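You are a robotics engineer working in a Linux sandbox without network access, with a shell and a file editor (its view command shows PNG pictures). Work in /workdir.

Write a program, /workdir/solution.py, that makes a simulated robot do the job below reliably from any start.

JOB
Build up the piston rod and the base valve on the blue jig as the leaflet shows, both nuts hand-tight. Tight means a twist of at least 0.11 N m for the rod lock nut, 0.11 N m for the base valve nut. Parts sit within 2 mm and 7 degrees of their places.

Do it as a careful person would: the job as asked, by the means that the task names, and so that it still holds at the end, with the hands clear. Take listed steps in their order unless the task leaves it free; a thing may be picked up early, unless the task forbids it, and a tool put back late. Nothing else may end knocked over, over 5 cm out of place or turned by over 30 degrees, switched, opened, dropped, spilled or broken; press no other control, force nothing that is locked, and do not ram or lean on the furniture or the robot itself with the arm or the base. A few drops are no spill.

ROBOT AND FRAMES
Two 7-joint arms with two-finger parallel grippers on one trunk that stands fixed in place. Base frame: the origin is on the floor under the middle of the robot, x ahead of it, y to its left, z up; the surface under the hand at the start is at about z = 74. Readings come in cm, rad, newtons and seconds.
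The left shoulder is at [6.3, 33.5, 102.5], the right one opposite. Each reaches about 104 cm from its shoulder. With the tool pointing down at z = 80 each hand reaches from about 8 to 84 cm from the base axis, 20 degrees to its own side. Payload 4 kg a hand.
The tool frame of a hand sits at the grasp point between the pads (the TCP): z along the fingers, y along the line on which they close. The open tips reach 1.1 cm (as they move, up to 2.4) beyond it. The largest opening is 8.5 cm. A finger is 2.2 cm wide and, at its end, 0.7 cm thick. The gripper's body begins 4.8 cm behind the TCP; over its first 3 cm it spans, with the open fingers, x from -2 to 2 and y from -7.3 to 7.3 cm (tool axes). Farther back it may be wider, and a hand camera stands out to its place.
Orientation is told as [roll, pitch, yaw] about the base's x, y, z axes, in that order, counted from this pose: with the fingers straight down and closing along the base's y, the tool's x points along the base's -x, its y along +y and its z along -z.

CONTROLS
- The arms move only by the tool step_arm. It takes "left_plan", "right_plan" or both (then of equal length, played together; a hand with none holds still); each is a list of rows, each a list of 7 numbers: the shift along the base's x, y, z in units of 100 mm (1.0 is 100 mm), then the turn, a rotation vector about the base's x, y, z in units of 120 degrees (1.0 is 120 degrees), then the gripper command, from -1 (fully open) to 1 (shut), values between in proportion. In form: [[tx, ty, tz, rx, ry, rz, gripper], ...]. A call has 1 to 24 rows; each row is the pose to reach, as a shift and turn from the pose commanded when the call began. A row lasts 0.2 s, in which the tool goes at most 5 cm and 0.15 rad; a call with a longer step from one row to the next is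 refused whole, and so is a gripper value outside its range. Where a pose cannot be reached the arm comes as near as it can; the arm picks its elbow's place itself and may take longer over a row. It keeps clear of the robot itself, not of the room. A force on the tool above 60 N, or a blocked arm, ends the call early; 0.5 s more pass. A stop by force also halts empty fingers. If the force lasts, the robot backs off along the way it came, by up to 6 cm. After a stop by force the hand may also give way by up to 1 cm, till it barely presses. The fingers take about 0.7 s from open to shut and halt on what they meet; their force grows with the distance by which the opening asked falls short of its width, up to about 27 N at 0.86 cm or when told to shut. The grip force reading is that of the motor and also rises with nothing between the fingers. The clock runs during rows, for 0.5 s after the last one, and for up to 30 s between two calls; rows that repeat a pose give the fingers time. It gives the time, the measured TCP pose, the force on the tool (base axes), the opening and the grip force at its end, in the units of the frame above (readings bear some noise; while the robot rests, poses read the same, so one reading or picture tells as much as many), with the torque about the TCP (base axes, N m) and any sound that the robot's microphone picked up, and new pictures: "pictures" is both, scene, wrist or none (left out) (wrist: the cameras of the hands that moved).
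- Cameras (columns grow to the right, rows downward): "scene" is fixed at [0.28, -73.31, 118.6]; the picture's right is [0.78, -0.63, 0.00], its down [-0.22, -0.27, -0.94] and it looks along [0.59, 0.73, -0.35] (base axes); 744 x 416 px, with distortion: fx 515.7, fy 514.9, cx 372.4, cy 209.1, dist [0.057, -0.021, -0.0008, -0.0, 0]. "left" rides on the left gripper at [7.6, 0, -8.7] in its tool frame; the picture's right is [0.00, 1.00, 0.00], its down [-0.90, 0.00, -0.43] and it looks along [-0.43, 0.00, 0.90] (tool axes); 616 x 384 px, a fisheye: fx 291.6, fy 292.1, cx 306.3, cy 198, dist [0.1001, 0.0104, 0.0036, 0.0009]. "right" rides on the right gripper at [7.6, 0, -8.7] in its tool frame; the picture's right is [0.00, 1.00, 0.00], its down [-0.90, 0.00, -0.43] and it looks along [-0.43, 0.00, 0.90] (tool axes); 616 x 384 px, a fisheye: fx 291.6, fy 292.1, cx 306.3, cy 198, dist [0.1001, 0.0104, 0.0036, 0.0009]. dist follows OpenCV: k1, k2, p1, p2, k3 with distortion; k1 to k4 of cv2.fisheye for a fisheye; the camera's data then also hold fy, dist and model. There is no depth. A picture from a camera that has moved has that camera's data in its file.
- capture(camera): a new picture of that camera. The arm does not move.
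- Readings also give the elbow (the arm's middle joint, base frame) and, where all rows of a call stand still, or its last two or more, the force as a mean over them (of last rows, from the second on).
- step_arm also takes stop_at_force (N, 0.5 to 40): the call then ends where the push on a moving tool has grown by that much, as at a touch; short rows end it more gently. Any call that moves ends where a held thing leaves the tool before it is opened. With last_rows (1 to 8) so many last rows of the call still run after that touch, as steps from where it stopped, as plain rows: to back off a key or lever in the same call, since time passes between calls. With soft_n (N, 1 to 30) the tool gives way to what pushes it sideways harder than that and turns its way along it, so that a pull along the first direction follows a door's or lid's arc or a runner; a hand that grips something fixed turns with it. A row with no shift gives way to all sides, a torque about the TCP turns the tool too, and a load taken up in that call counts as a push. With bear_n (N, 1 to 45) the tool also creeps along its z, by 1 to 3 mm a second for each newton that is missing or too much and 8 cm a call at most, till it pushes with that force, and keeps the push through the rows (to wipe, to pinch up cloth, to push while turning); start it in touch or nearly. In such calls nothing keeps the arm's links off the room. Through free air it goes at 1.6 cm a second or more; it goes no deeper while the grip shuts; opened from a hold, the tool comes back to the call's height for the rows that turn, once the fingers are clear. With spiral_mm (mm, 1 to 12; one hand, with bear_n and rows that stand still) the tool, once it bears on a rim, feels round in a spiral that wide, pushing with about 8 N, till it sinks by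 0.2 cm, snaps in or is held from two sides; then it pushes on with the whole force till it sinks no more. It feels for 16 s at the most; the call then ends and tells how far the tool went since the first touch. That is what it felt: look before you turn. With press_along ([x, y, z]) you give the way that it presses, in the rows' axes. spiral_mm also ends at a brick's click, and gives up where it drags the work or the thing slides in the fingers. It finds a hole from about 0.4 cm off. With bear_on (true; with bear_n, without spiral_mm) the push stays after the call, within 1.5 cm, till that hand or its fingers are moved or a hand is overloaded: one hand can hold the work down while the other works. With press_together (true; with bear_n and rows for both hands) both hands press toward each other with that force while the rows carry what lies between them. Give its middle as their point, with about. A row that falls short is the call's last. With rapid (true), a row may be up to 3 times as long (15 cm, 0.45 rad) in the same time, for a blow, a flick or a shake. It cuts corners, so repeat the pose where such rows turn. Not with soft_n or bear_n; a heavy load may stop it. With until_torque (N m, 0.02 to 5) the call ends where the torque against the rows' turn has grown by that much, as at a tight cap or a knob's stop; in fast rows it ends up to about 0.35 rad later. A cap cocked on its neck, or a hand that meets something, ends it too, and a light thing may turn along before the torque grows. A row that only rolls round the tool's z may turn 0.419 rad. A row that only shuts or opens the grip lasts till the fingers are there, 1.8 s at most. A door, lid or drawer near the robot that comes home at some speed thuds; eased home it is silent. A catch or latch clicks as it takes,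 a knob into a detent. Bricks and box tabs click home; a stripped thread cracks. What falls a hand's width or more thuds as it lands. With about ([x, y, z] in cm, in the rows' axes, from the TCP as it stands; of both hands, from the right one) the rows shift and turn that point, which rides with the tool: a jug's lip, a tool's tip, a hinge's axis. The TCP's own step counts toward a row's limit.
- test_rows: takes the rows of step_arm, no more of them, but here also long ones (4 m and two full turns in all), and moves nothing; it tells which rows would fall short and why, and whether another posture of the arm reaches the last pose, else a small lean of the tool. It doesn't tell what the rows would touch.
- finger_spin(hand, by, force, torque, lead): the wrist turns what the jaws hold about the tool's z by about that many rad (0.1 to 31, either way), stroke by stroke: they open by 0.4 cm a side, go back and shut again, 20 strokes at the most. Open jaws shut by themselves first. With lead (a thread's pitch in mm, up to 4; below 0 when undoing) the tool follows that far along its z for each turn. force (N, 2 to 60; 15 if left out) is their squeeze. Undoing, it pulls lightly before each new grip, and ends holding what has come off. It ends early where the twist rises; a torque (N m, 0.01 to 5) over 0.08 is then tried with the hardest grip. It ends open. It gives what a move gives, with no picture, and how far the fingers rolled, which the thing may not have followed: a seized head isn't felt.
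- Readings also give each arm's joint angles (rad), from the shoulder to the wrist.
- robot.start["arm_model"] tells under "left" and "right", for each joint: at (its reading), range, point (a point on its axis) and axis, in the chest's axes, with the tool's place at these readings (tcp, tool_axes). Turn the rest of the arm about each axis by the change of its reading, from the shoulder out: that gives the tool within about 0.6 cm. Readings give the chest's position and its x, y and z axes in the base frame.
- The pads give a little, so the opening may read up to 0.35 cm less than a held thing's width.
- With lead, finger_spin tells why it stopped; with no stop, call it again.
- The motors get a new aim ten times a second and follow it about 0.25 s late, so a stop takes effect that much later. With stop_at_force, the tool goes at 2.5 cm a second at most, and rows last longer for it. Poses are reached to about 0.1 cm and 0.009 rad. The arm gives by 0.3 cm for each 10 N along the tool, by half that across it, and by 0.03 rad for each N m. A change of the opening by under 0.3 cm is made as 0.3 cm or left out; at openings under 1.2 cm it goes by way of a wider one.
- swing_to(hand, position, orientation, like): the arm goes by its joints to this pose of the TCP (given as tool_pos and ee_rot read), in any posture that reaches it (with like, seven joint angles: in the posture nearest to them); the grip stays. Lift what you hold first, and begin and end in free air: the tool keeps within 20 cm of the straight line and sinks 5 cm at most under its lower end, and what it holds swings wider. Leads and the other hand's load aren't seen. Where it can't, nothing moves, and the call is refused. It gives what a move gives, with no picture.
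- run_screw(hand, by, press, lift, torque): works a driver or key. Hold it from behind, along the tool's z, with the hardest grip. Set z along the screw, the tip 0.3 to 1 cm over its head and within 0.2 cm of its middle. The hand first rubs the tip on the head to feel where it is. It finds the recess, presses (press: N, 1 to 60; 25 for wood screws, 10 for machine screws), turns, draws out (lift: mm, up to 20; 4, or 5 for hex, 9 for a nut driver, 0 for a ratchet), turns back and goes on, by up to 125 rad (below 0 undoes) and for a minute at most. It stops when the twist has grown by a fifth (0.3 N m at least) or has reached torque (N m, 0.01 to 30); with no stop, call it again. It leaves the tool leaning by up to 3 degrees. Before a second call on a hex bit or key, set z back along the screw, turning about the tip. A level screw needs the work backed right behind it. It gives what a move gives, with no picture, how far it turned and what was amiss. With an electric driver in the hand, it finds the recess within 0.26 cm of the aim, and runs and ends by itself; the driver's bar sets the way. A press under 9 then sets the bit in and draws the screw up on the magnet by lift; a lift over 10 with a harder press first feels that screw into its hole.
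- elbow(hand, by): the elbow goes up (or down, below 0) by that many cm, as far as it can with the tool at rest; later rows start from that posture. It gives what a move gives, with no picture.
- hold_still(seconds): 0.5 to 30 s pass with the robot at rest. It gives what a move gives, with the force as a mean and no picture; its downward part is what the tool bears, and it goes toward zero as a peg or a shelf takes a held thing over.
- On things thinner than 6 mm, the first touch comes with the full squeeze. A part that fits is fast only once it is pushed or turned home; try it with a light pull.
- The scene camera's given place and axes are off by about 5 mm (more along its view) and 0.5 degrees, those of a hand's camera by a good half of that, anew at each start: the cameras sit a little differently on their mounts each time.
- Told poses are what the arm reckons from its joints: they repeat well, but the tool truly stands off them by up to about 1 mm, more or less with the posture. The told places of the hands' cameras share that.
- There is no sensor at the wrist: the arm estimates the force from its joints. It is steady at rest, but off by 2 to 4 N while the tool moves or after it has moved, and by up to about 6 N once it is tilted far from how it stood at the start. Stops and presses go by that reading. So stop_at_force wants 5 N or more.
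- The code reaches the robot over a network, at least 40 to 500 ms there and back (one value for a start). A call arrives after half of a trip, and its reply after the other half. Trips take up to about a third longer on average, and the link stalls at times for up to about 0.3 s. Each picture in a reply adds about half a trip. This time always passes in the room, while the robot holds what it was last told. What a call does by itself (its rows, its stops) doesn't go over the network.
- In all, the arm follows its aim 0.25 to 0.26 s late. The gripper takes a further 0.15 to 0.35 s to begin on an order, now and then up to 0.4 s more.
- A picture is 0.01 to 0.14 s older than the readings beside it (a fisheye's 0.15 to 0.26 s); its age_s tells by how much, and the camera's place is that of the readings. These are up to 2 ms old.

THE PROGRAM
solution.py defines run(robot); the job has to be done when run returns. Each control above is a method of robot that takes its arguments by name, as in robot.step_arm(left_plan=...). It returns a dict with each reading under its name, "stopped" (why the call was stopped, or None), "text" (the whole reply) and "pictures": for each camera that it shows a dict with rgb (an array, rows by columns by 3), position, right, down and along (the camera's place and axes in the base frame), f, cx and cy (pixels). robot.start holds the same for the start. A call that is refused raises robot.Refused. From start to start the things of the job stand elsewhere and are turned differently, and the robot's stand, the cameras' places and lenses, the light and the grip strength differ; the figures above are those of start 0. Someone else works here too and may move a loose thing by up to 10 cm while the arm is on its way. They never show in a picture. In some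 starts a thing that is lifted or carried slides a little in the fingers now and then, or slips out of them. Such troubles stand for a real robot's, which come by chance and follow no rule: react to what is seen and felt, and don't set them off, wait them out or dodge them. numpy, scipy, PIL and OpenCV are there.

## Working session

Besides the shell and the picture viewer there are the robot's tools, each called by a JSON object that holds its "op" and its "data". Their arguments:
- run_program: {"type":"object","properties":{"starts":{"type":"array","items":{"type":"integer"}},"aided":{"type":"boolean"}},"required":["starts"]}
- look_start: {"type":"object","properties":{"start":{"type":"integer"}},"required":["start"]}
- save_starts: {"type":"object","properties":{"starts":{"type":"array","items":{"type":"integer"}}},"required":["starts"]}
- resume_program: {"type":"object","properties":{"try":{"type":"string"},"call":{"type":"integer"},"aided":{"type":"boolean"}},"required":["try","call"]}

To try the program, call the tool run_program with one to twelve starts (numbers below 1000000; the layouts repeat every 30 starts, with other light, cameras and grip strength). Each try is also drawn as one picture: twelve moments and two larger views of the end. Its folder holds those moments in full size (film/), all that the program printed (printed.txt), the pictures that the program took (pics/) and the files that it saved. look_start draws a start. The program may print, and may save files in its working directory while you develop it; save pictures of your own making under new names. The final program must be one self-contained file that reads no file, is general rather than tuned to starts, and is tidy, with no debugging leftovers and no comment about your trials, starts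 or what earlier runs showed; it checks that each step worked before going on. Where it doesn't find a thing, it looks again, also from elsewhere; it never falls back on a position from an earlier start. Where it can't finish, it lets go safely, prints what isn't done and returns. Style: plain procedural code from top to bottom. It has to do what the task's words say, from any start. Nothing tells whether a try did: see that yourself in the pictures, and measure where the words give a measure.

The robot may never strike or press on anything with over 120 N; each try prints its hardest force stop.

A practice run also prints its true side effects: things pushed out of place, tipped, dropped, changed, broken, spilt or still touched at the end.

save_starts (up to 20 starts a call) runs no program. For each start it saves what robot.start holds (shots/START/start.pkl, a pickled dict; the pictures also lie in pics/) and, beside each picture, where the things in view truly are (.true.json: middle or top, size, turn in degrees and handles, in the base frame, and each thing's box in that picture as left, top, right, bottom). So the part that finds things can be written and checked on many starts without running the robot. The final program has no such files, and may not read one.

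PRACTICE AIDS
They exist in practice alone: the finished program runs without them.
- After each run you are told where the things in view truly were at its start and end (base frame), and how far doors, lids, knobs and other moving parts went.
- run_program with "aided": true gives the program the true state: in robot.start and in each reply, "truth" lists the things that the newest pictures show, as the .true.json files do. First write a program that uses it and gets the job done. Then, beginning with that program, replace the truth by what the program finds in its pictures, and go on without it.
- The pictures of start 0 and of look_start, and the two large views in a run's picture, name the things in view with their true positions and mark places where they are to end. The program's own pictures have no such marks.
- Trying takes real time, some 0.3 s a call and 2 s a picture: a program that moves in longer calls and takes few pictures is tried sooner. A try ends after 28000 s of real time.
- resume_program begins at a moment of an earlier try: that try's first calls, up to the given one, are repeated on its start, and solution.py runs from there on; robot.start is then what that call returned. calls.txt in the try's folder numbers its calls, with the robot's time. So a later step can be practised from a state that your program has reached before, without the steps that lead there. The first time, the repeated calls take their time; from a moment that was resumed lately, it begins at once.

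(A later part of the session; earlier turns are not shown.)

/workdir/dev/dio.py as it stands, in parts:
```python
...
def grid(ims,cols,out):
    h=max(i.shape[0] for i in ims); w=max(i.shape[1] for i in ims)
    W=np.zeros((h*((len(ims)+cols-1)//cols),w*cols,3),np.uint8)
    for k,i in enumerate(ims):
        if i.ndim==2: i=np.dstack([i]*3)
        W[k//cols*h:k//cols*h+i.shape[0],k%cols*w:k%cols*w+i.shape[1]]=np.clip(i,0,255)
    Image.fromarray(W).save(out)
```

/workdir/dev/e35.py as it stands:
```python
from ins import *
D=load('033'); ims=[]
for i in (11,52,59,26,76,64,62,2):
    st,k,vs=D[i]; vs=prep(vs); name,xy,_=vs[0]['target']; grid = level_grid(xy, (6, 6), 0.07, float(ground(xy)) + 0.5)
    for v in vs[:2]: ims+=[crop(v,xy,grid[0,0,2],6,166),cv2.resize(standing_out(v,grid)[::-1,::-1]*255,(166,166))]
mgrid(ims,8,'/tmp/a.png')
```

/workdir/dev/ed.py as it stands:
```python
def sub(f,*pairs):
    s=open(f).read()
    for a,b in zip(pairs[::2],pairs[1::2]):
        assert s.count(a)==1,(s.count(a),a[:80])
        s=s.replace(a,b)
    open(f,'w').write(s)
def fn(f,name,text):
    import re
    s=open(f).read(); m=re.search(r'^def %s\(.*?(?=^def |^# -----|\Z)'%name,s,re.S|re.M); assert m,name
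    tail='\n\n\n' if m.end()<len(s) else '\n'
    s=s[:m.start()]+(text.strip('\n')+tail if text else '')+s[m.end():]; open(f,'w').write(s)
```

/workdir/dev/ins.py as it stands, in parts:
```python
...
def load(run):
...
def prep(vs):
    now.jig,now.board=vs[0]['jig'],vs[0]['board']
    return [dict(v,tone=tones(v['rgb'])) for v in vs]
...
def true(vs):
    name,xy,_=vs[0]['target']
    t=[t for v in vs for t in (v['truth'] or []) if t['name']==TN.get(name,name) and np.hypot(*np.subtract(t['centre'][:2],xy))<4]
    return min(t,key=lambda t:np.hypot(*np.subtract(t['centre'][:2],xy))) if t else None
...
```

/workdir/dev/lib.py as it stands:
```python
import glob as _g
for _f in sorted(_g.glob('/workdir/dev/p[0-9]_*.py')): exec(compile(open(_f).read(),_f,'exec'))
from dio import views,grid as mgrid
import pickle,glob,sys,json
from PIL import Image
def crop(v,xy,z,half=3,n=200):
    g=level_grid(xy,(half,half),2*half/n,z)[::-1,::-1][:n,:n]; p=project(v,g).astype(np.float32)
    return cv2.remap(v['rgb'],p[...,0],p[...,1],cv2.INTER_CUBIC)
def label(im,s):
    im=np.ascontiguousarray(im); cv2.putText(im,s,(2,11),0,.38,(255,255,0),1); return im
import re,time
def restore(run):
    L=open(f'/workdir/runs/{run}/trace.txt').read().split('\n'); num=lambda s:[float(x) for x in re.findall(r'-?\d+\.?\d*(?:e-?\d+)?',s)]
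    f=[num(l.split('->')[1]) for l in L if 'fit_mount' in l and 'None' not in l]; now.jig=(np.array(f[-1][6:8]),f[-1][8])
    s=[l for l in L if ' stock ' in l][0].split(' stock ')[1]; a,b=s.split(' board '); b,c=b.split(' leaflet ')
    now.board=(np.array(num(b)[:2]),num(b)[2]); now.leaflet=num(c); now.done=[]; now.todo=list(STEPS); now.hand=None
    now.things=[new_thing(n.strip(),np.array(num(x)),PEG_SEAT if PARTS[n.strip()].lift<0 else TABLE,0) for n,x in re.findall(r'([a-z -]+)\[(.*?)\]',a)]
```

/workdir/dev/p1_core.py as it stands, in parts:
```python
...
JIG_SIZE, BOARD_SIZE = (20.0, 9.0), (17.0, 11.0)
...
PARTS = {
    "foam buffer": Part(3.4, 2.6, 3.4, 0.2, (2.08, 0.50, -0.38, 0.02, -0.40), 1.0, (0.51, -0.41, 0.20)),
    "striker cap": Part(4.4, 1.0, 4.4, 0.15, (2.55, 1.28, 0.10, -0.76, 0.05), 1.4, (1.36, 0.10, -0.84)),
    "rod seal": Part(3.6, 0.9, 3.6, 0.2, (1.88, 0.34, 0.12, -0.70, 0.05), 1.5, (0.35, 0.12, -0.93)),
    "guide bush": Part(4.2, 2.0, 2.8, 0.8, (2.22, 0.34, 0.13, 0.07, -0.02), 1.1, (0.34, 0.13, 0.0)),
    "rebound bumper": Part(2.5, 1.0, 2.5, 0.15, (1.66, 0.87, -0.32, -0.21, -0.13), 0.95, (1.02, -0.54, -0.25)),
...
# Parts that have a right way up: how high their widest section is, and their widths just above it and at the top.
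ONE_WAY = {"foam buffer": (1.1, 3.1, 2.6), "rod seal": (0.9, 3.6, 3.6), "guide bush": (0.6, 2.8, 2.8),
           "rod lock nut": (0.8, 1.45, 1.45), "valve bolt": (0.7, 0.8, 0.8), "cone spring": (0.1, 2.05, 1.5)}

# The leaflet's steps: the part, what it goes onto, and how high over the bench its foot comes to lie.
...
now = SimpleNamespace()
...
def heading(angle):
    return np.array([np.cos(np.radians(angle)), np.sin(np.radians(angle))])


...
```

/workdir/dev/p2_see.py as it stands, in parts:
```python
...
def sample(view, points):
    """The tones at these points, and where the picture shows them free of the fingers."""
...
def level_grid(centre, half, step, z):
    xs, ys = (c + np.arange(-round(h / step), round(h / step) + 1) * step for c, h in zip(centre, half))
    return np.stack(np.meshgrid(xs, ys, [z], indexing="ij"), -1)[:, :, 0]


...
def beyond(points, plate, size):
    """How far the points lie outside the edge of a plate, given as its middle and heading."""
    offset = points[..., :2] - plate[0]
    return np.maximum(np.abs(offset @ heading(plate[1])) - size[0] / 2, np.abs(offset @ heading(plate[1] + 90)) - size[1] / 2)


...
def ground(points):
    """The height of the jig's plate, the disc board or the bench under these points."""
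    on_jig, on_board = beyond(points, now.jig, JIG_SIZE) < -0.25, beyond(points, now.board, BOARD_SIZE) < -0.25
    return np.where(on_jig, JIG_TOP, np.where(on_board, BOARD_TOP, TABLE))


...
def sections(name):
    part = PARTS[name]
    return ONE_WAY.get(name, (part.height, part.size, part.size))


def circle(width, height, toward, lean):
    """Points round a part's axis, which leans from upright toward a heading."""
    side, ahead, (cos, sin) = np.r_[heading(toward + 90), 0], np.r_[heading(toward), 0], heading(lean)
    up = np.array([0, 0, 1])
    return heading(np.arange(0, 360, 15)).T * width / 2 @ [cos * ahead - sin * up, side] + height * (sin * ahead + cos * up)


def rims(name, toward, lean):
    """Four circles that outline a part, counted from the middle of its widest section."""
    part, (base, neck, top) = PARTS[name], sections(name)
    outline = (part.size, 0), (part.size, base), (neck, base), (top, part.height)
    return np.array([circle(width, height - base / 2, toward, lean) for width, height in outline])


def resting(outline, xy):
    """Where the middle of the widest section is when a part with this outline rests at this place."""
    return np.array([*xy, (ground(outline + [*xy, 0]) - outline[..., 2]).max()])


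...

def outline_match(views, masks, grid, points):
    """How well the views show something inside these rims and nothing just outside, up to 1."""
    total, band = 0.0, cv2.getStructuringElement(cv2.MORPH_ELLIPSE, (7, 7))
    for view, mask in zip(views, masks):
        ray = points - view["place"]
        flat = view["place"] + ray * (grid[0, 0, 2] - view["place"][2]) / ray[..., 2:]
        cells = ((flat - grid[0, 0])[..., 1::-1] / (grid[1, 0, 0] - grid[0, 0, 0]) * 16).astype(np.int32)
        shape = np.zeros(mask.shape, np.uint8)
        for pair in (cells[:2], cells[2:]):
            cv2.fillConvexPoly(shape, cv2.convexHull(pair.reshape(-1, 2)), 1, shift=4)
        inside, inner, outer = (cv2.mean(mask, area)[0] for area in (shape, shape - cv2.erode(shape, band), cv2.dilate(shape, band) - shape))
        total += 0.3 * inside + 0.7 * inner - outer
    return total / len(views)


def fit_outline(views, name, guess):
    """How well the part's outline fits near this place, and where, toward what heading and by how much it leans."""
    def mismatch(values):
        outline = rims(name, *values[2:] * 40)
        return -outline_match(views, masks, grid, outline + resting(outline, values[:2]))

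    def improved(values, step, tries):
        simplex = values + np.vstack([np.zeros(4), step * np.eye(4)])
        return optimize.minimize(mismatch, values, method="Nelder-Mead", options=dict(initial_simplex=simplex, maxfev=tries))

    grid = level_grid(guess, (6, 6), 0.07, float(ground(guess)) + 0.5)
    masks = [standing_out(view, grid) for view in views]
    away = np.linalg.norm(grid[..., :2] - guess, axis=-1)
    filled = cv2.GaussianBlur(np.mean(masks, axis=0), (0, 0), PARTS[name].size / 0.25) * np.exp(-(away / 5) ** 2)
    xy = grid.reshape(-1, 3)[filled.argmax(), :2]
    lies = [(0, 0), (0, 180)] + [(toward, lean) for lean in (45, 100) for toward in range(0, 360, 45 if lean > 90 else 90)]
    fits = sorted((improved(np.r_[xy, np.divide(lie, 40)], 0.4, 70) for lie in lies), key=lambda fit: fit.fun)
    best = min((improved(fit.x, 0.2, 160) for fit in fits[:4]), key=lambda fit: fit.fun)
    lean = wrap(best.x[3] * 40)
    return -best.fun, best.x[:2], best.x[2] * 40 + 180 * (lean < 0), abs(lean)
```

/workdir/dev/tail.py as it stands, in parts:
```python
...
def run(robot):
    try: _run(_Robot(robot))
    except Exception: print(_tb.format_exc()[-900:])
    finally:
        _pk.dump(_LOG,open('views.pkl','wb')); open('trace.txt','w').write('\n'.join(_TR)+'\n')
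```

View /tmp/a.png

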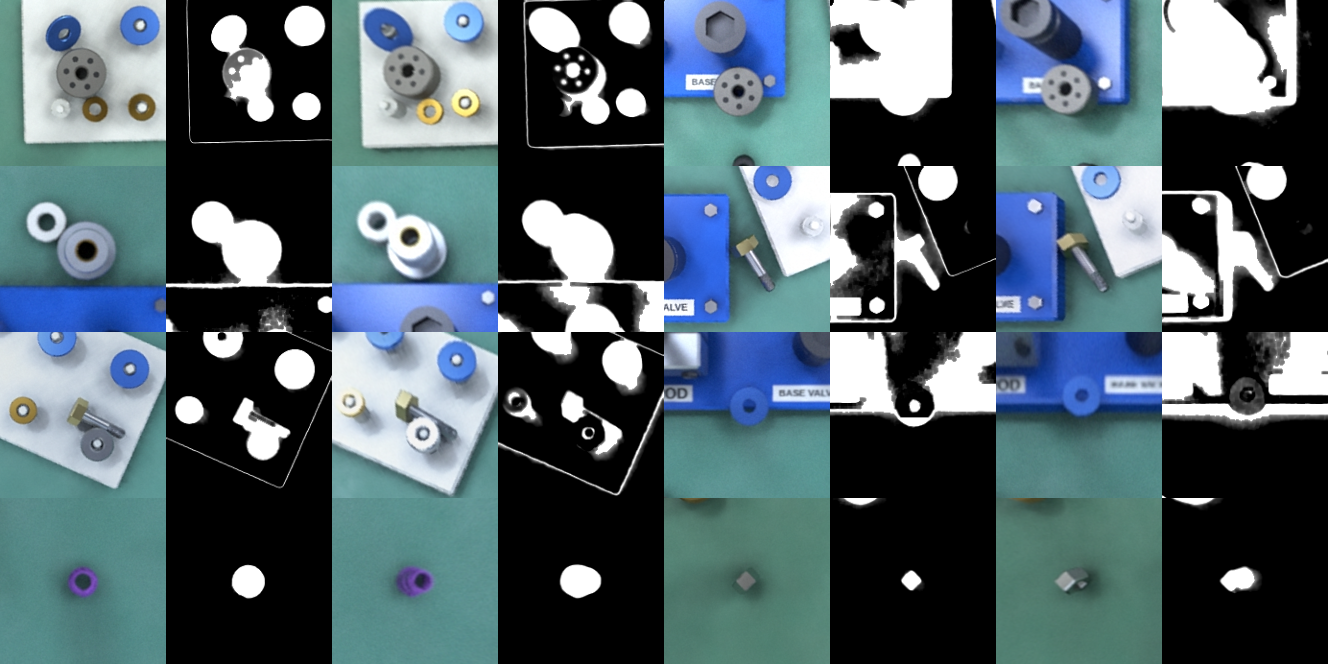

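```bash
cd /workdir/dev; cat > /tmp/ed1.py <<'E'
from ed import *
fn('p2_see.py','standing_out','''
def standing_out(view, grid, name):
    """How clearly each point of the grid may belong to this part rather than to the ground, with holes filled."""
    (tone, clear), blue = sample(view, grid), PARTS[name].spot[1] < 0.1
    odd = 0.7 * tone[..., 1] - 0.3 * tone[..., 0] if blue else tone[..., 0] - 0.3 * tone[..., 1]
    edge = beyond(grid, now.jig, JIG_SIZE) if blue else beyond(grid, now.board, BOARD_SIZE)
    plate = (edge < -0.3) & (odd > 0.2)
    if plate.sum() > 300:
        unlike = np.linalg.norm((tone - np.median(tone[plate], axis=0)) * [1, 1, 0.5], axis=-1)
        odd = np.where(edge < 0.6, np.minimum(odd, unlike), odd)
    odd = cv2.morphologyEx((np.clip(odd / 0.12 - 0.7, 0, 1) * clear).astype(np.float32), cv2.MORPH_OPEN, np.ones((3, 3)))
    solid = ndimage.binary_fill_holes(ndimage.binary_closing(odd > 0.5, iterations=2))
    return np.maximum(odd, ndimage.binary_erosion(solid)).astype(np.float32)
''')
sub('p2_see.py','standing_out(view, grid) for','standing_out(view, grid, name) for')
sub('p1_core.py','''ONE_WAY = {"foam buffer": (1.1, 3.1, 2.6), "rod seal": (0.9, 3.6, 3.6), "guide bush": (0.6, 2.8, 2.8),
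           "rod lock nut": (0.8, 1.45, 1.45), "valve bolt": (0.7, 0.8, 0.8), "cone spring": (0.1, 2.05, 1.5)}
''','''ONE_WAY = {"foam buffer": (1.1, 3.1, 2.6), "striker cap": (0.5, 3.9, 3.9), "rod seal": (0.9, 3.6, 3.6),
           "guide bush": (0.6, 2.8, 2.8), "rod lock nut": (0.8, 1.45, 1.45), "valve bolt": (0.7, 0.8, 0.8),
           "cone spring": (0.1, 2.2, 1.6)}

# Rings that show on a part's top alone: their radius, a plain radius beside them, and which tone differs by how much.
MARKS = {"striker cap": (1.9, 1.6, 2, -0.18), "rod seal": (1.1, 1.45, 2, 0.4), "rod lock nut": (0.45, 0.75, 1, 0.6)}
''')
E
PYTHONPATH=. python /tmp/ed1.py; sed -i 's/standing_out(v,grid)/standing_out(v,grid,name)/' e35.py; python e35.py
cat > e36.py <<'E'
from ins import *
from multiprocessing import Pool
D=load('033'); old=pickle.load(open('/tmp/fits.pkl','rb'))
F={17,30,31,41,42,44,45,46,47,49,50,51,53,54,55,57,61,65,66,67,70,72,74,75,81}
def f(i): vs=prep(D[i][2]); return fit_outline(vs,*vs[0]['target'][:2])
with Pool(2) as p: new=p.map(f,range(len(D)))
pickle.dump(new,open('/tmp/fits2.pkl','wb'))
ax=lambda f:np.r_[np.sin(np.radians(f[3]))*heading(f[2]),np.cos(np.radians(f[3]))]
print('true',' '.join(f'{i}:{new[i][0]:.2f}' for i in sorted(set(range(85))-F,key=lambda i:new[i][0])[:18]))
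print('false',' '.join(f'{i}:{new[i][0]:.2f}' for i in sorted(F,key=lambda i:-new[i][0])[:14]))
for i in sorted(set(range(85))-F):
    n=D[i][2][0]['target'][0]; c=ax(old[i])@ax(new[i]); c=c if n in ONE_WAY else abs(c); d=np.linalg.norm(old[i][1]-new[i][1])
    if c<.985 or d>.15: print(i,n,'%.2f->%.2f'%(old[i][0],new[i][0]),'lean %.0f->%.0f to %.0f->%.0f d %.2f'%(old[i][3],new[i][3],old[i][2]%360,new[i][2]%360,d),(true(D[i][2]) or {}).get('tilt'))
E
OMP_NUM_THREADS=1 python e36.py
```

```text
true 84:0.21 71:0.29 12:0.37 11:0.38 76:0.40 52:0.42 68:0.45 2:0.45 56:0.47 18:0.49 3:0.50 0:0.50 69:0.50 14:0.52 43:0.54 5:0.56 15:0.56 64:0.58
false 41:0.59 47:0.56 50:0.54 44:0.54 65:0.40 45:0.35 66:0.33 74:0.32 61:0.29 51:0.25 57:0.25 70:0.24 54:0.22 75:0.20
0 spacer sleeve 0.75->0.50 lean 179->66 to 194->293 d 0.13 180
1 cone spring 0.51->0.87 lean 6->0 to 54->5 d 0.16 None
15 striker cap 0.65->0.56 lean 25->153 to 8->183 d 0.17 154
16 striker cap 0.71->0.63 lean 3->177 to 201->171 d 0.12 180
18 rod seal 0.70->0.49 lean 0->16 to 35->191 d 0.12 180
34 rod lock nut 0.78->0.60 lean 7->8 to 22->179 d 0.04 None
43 striker cap 0.58->0.54 lean 180->2 to 25->27 d 0.04 0
52 valve body 0.28->0.42 lean 1->156 to 209->173 d 0.28 0
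56 rod seal 0.61->0.47 lean 0->171 to 40->191 d 0.08 0
58 cone spring 0.45->0.79 lean 9->1 to 207->47 d 0.18 None
59 guide bush 0.46->0.62 lean 6->8 to 211->46 d 0.07 0
60 guide bush 0.48->0.61 lean 6->8 to 207->34 d 0.04 0
62 cone spring 0.45->0.82 lean 12->0 to 203->312 d 0.19 None
64 large disc 0.20->0.58 lean 52->3 to 174->214 d 2.89 0
69 spacer sleeve 0.73->0.50 lean 0->114 to 5->270 d 0.02 180
71 valve bolt 0.30->0.29 lean 87->99 to 72->246 d 0.07 None
84 valve bolt 0.36->0.21 lean 99->29 to 243->116 d 2.70 None
```

View /tmp/a.png

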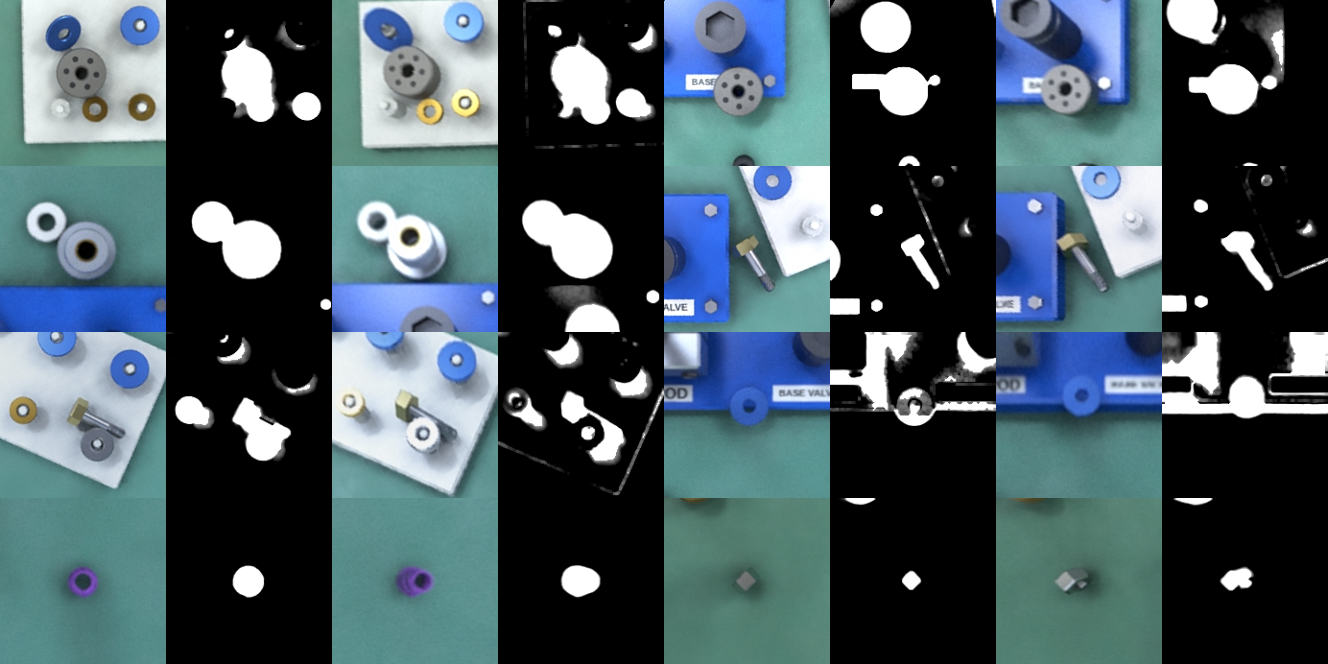

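```bash
cd /workdir/dev; cat > /tmp/ed1.py <<'E'
from ed import *
fn('p2_see.py','standing_out','''
def standing_out(view, grid, name):
    """How clearly each point of the grid may belong to this part rather than to the ground, and where edges run."""
    (tone, clear), blue = sample(view, grid), PARTS[name].spot[1] < 0.1
    odd = tone @ np.float32([-0.3, 0.7, 0] if blue else [1, -0.3, 0]) - 0.2 * np.minimum(tone[..., 2], 0)
    edge = beyond(grid, now.jig, JIG_SIZE) if blue else beyond(grid, now.board, BOARD_SIZE)
    plate = (edge < -0.3) & (odd > 0.2)
    if plate.sum() > 300:
        unlike = np.linalg.norm((tone - np.median(tone[plate], axis=0)) * [1, 1, 0.4], axis=-1)
        odd = np.where(edge < 0.6, np.minimum(odd, unlike), odd)
    odd = cv2.morphologyEx((np.clip(odd / 0.12 - 0.7, 0, 1) * clear).astype(np.float32), cv2.MORPH_OPEN, np.ones((3, 3)))
    solid = ndimage.binary_fill_holes(ndimage.binary_closing(odd > 0.5, iterations=2))
    slope = np.linalg.norm(np.array(np.gradient(tone * [1, 1, 0.6], axis=(0, 1))), axis=(0, 3))
    return np.maximum(odd, ndimage.binary_erosion(solid)).astype(np.float32), np.tanh(slope / 0.08) * clear
''')
fn('p2_see.py','outline_match','''
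def silhouette(view, grid, points):
    """The cells of the grid that the view shows covered by a part with these rims."""
    ray = points - view["place"]
    flat = view["place"] + ray * (grid[0, 0, 2] - view["place"][2]) / ray[..., 2:]
    cells = ((flat - grid[0, 0])[..., 1::-1] / (grid[1, 0, 0] - grid[0, 0, 0]) * 16).astype(np.int32)
    shape = np.zeros(grid.shape[:2], np.uint8)
    for pair in (cells[:2], cells[2:]):
        cv2.fillConvexPoly(shape, cv2.convexHull(pair.reshape(-1, 2)), 1, shift=4)
    return shape


def outline_match(shape, mask, edges):
    """How well a view shows something inside the shape, nothing just outside, and an edge between; up to 1."""
    band = cv2.getStructuringElement(cv2.MORPH_ELLIPSE, (7, 7))
    inside, inner, outer = (cv2.mean(mask, area)[0] for area in (shape, shape - cv2.erode(shape, band), cv2.dilate(shape, band) - shape))
    return (1 - EW) * (0.3 * inside + 0.7 * inner - outer) + EW * cv2.mean(edges, shape - cv2.erode(shape, band[2:5, 2:5]))[0]
''')
sub('p2_see.py','''        return -outline_match(views, masks, grid, outline + resting(outline, values[:2]))
''','''        outline += resting(outline, values[:2])
        return -np.mean([outline_match(silhouette(view, grid, outline), *mask) for view, mask in zip(views, masks)])
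''','np.mean(masks, axis=0)','np.mean(masks, axis=0)[0]')
E
PYTHONPATH=. python /tmp/ed1.py; sed -i 's/^def f(i)/import lib; lib.EW=float(sys.argv[1])\ndef f(i)/' e36.py
for w in 0 0.5; do echo EW $w; OMP_NUM_THREADS=1 python e36.py $w; done
```

```text
EW 0
true 84:0.26 71:0.32 12:0.37 11:0.39 14:0.39 26:0.40 76:0.40 27:0.41 15:0.44 64:0.45 59:0.48 60:0.49 2:0.49 82:0.49 52:0.50 16:0.51 39:0.52 23:0.52
false 47:0.56 44:0.54 50:0.52 41:0.47 65:0.44 45:0.40 74:0.34 66:0.32 55:0.27 61:0.25 70:0.22 54:0.21 51:0.19 75:0.18
1 cone spring 0.51->0.75 lean 6->0 to 54->218 d 0.18 None
14 striker cap 0.64->0.39 lean 153->32 to 196->11 d 0.17 153
15 striker cap 0.65->0.44 lean 25->151 to 8->184 d 0.21 154
16 striker cap 0.71->0.51 lean 3->176 to 201->147 d 0.13 180
21 rod lock nut 0.79->0.75 lean 7->9 to 31->293 d 0.04 None
43 striker cap 0.58->0.63 lean 180->1 to 25->150 d 0.03 0
52 valve body 0.28->0.50 lean 1->159 to 209->12 d 0.19 0
58 cone spring 0.45->0.63 lean 9->0 to 207->8 d 0.19 None
62 cone spring 0.45->0.65 lean 12->0 to 203->3 d 0.19 None
64 large disc 0.20->0.45 lean 52->176 to 174->18 d 2.91 0
71 valve bolt 0.30->0.32 lean 87->99 to 72->246 d 0.06 None
84 valve bolt 0.36->0.26 lean 99->90 to 243->304 d 3.87 None
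EW 0.5
true 84:0.39 71:0.44 12:0.52 76:0.52 11:0.53 2:0.56 64:0.59 26:0.61 59:0.61 27:0.62 60:0.62 3:0.63 52:0.63 39:0.65 5:0.66 56:0.67 14:0.69 6:0.70
false 47:0.71 44:0.67 45:0.63 50:0.57 41:0.56 65:0.53 55:0.52 66:0.50 54:0.46 61:0.43 49:0.43 70:0.42 81:0.41 31:0.41
1 cone spring 0.51->0.87 lean 6->0 to 54->30 d 0.16 None
14 striker cap 0.64->0.69 lean 153->152 to 196->194 d 0.18 153
15 striker cap 0.65->0.70 lean 25->153 to 8->186 d 0.17 154
16 striker cap 0.71->0.73 lean 3->178 to 201->176 d 0.12 180
21 rod lock nut 0.79->0.79 lean 7->9 to 31->299 d 0.04 None
43 striker cap 0.58->0.80 lean 180->0 to 25->118 d 0.02 0
56 rod seal 0.61->0.67 lean 0->180 to 40->201 d 0.02 0
58 cone spring 0.45->0.81 lean 9->0 to 207->11 d 0.16 None
62 cone spring 0.45->0.82 lean 12->0 to 203->202 d 0.14 None
64 large disc 0.20->0.59 lean 52->4 to 174->111 d 2.89 0
71 valve bolt 0.30->0.44 lean 87->99 to 72->246 d 0.04 None
84 valve bolt 0.36->0.39 lean 99->87 to 243->303 d 3.83 None
```

```bash
cd /workdir/dev; cat > /tmp/ed1.py <<'E'
from ed import *
sub('p2_see.py','''    return (1 - EW) * (0.3 * inside + 0.7 * inner - outer) + EW * cv2.mean(edges, shape - cv2.erode(shape, band[2:5, 2:5]))[0]
''','''    return (0.3 * inside + 0.7 * inner - outer + cv2.mean(edges, shape - cv2.erode(shape, band[2:5, 2:5]))[0]) / 2
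''','''def fit_outline(''','''def mark_contrast(views, name, xy, toward, lean):
    """How clearly the upper face of a part that lies like this shows the ring of its top; about 1 where it does."""
    ring, plain, channel, contrast = MARKS[name]
    height = PARTS[name].height - sections(name)[0] / 2
    circles = np.array([circle(2 * radius, height, toward, lean) for radius in (ring, plain)]) + resting(rims(name, toward, lean), xy)
    return -np.diff(np.mean([sample(view, circles)[0][..., channel] for view in views], axis=(0, 2)))[0] / contrast


def fit_outline(''')
E
PYTHONPATH=. python /tmp/ed1.py; cat > e37.py <<'E'
from ins import *
D=load('033')
for ids,name in (((14,15,16,28,36,43),'striker cap'),((18,56),'rod seal'),((21,34,79,44),'rod lock nut')):
    for i in ids:
        vs=prep(D[i][2]); m,xy,to,lean=fit_outline(vs,name,vs[0]['target'][1]); l0=lean
        if lean>90: to,lean=to+180,180-lean
        print(i,name,'%.2f lean %.0f mark %.2f'%(m,l0,mark_contrast(vs,name,xy,to,lean)))
E
python e37.py
```

```text
14 striker cap 0.69 lean 152 mark -0.68
15 striker cap 0.70 lean 153 mark -0.54
16 striker cap 0.73 lean 178 mark -0.17
28 striker cap 0.79 lean 4 mark -0.54
36 striker cap 0.76 lean 5 mark -0.22
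43 striker cap 0.80 lean 0 mark -0.73
18 rod seal 0.81 lean 0 mark -0.00
56 rod seal 0.67 lean 180 mark 1.19
21 rod lock nut 0.79 lean 9 mark 0.88
34 rod lock nut 0.80 lean 8 mark 0.88
79 rod lock nut 0.79 lean 7 mark 0.90
44 rod lock nut 0.79 lean 180 mark -0.05
```

```bash
cd /workdir/dev; cat > e38.py <<'E'
from ins import *
D=load('033')
for i in (14,15,16,28,36,43,23,24,35,83,4,59,80,1,22,58,32,33,21,44):
    vs=prep(D[i][2]); name=vs[0]['target'][0] if i!=44 else 'rod lock nut'; m,xy,to,lean=fit_outline(vs,name,vs[0]['target'][1])
    grid=level_grid(xy,(6,6),.07,float(ground(xy))+.5); masks=[standing_out(v,grid,name) for v in vs]
    def mis(x):
        o=rims(name,*x[2:]*40); o+=resting(o,x[:2]); return -np.mean([outline_match(silhouette(v,grid,o),*k) for v,k in zip(vs,masks)])
    sh=(PARTS[name].height-sections(name)[0])*np.sin(np.radians(lean))*heading(to)
    x=np.r_[xy+sh,(to+180)/40,(180-lean)/40]; r=optimize.minimize(mis,x,method='Nelder-Mead',options=dict(initial_simplex=x+np.vstack([np.zeros(4),.2*np.eye(4)]),maxfev=200))
    print(i,name,'lean %.0f %.2f  reversed lean %.0f %.2f'%(lean,m,r.x[3]*40,-r.fun))
E
python e38.py
```

```text
14 striker cap lean 152 0.69  reversed lean 31 0.64
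15 striker cap lean 153 0.70  reversed lean 31 0.62
16 striker cap lean 178 0.73  reversed lean 12 0.70
28 striker cap lean 4 0.79  reversed lean 180 0.67
36 striker cap lean 5 0.76  reversed lean 180 0.68
43 striker cap lean 0 0.80  reversed lean 180 0.55
23 foam buffer lean 90 0.73  reversed lean 86 0.50
24 foam buffer lean 3 0.81  reversed lean 180 0.36
35 foam buffer lean 3 0.79  reversed lean 180 0.39
83 foam buffer lean 4 0.77  reversed lean 178 0.42
4 guide bush lean 3 0.73  reversed lean 180 0.29
59 guide bush lean 7 0.61  reversed lean 180 0.39
80 guide bush lean 3 0.74  reversed lean 181 0.31
1 cone spring lean 0 0.87  reversed lean 180 0.48
22 cone spring lean 0 0.88  reversed lean 180 0.52
58 cone spring lean 0 0.81  reversed lean 180 0.50
32 rod lock nut lean 94 0.76  reversed lean 90 0.68
33 rod lock nut lean 96 0.75  reversed lean 88 0.69
21 rod lock nut lean 9 0.79  reversed lean 180 0.66
44 rod lock nut lean 180 0.79  reversed lean 17 0.77
```

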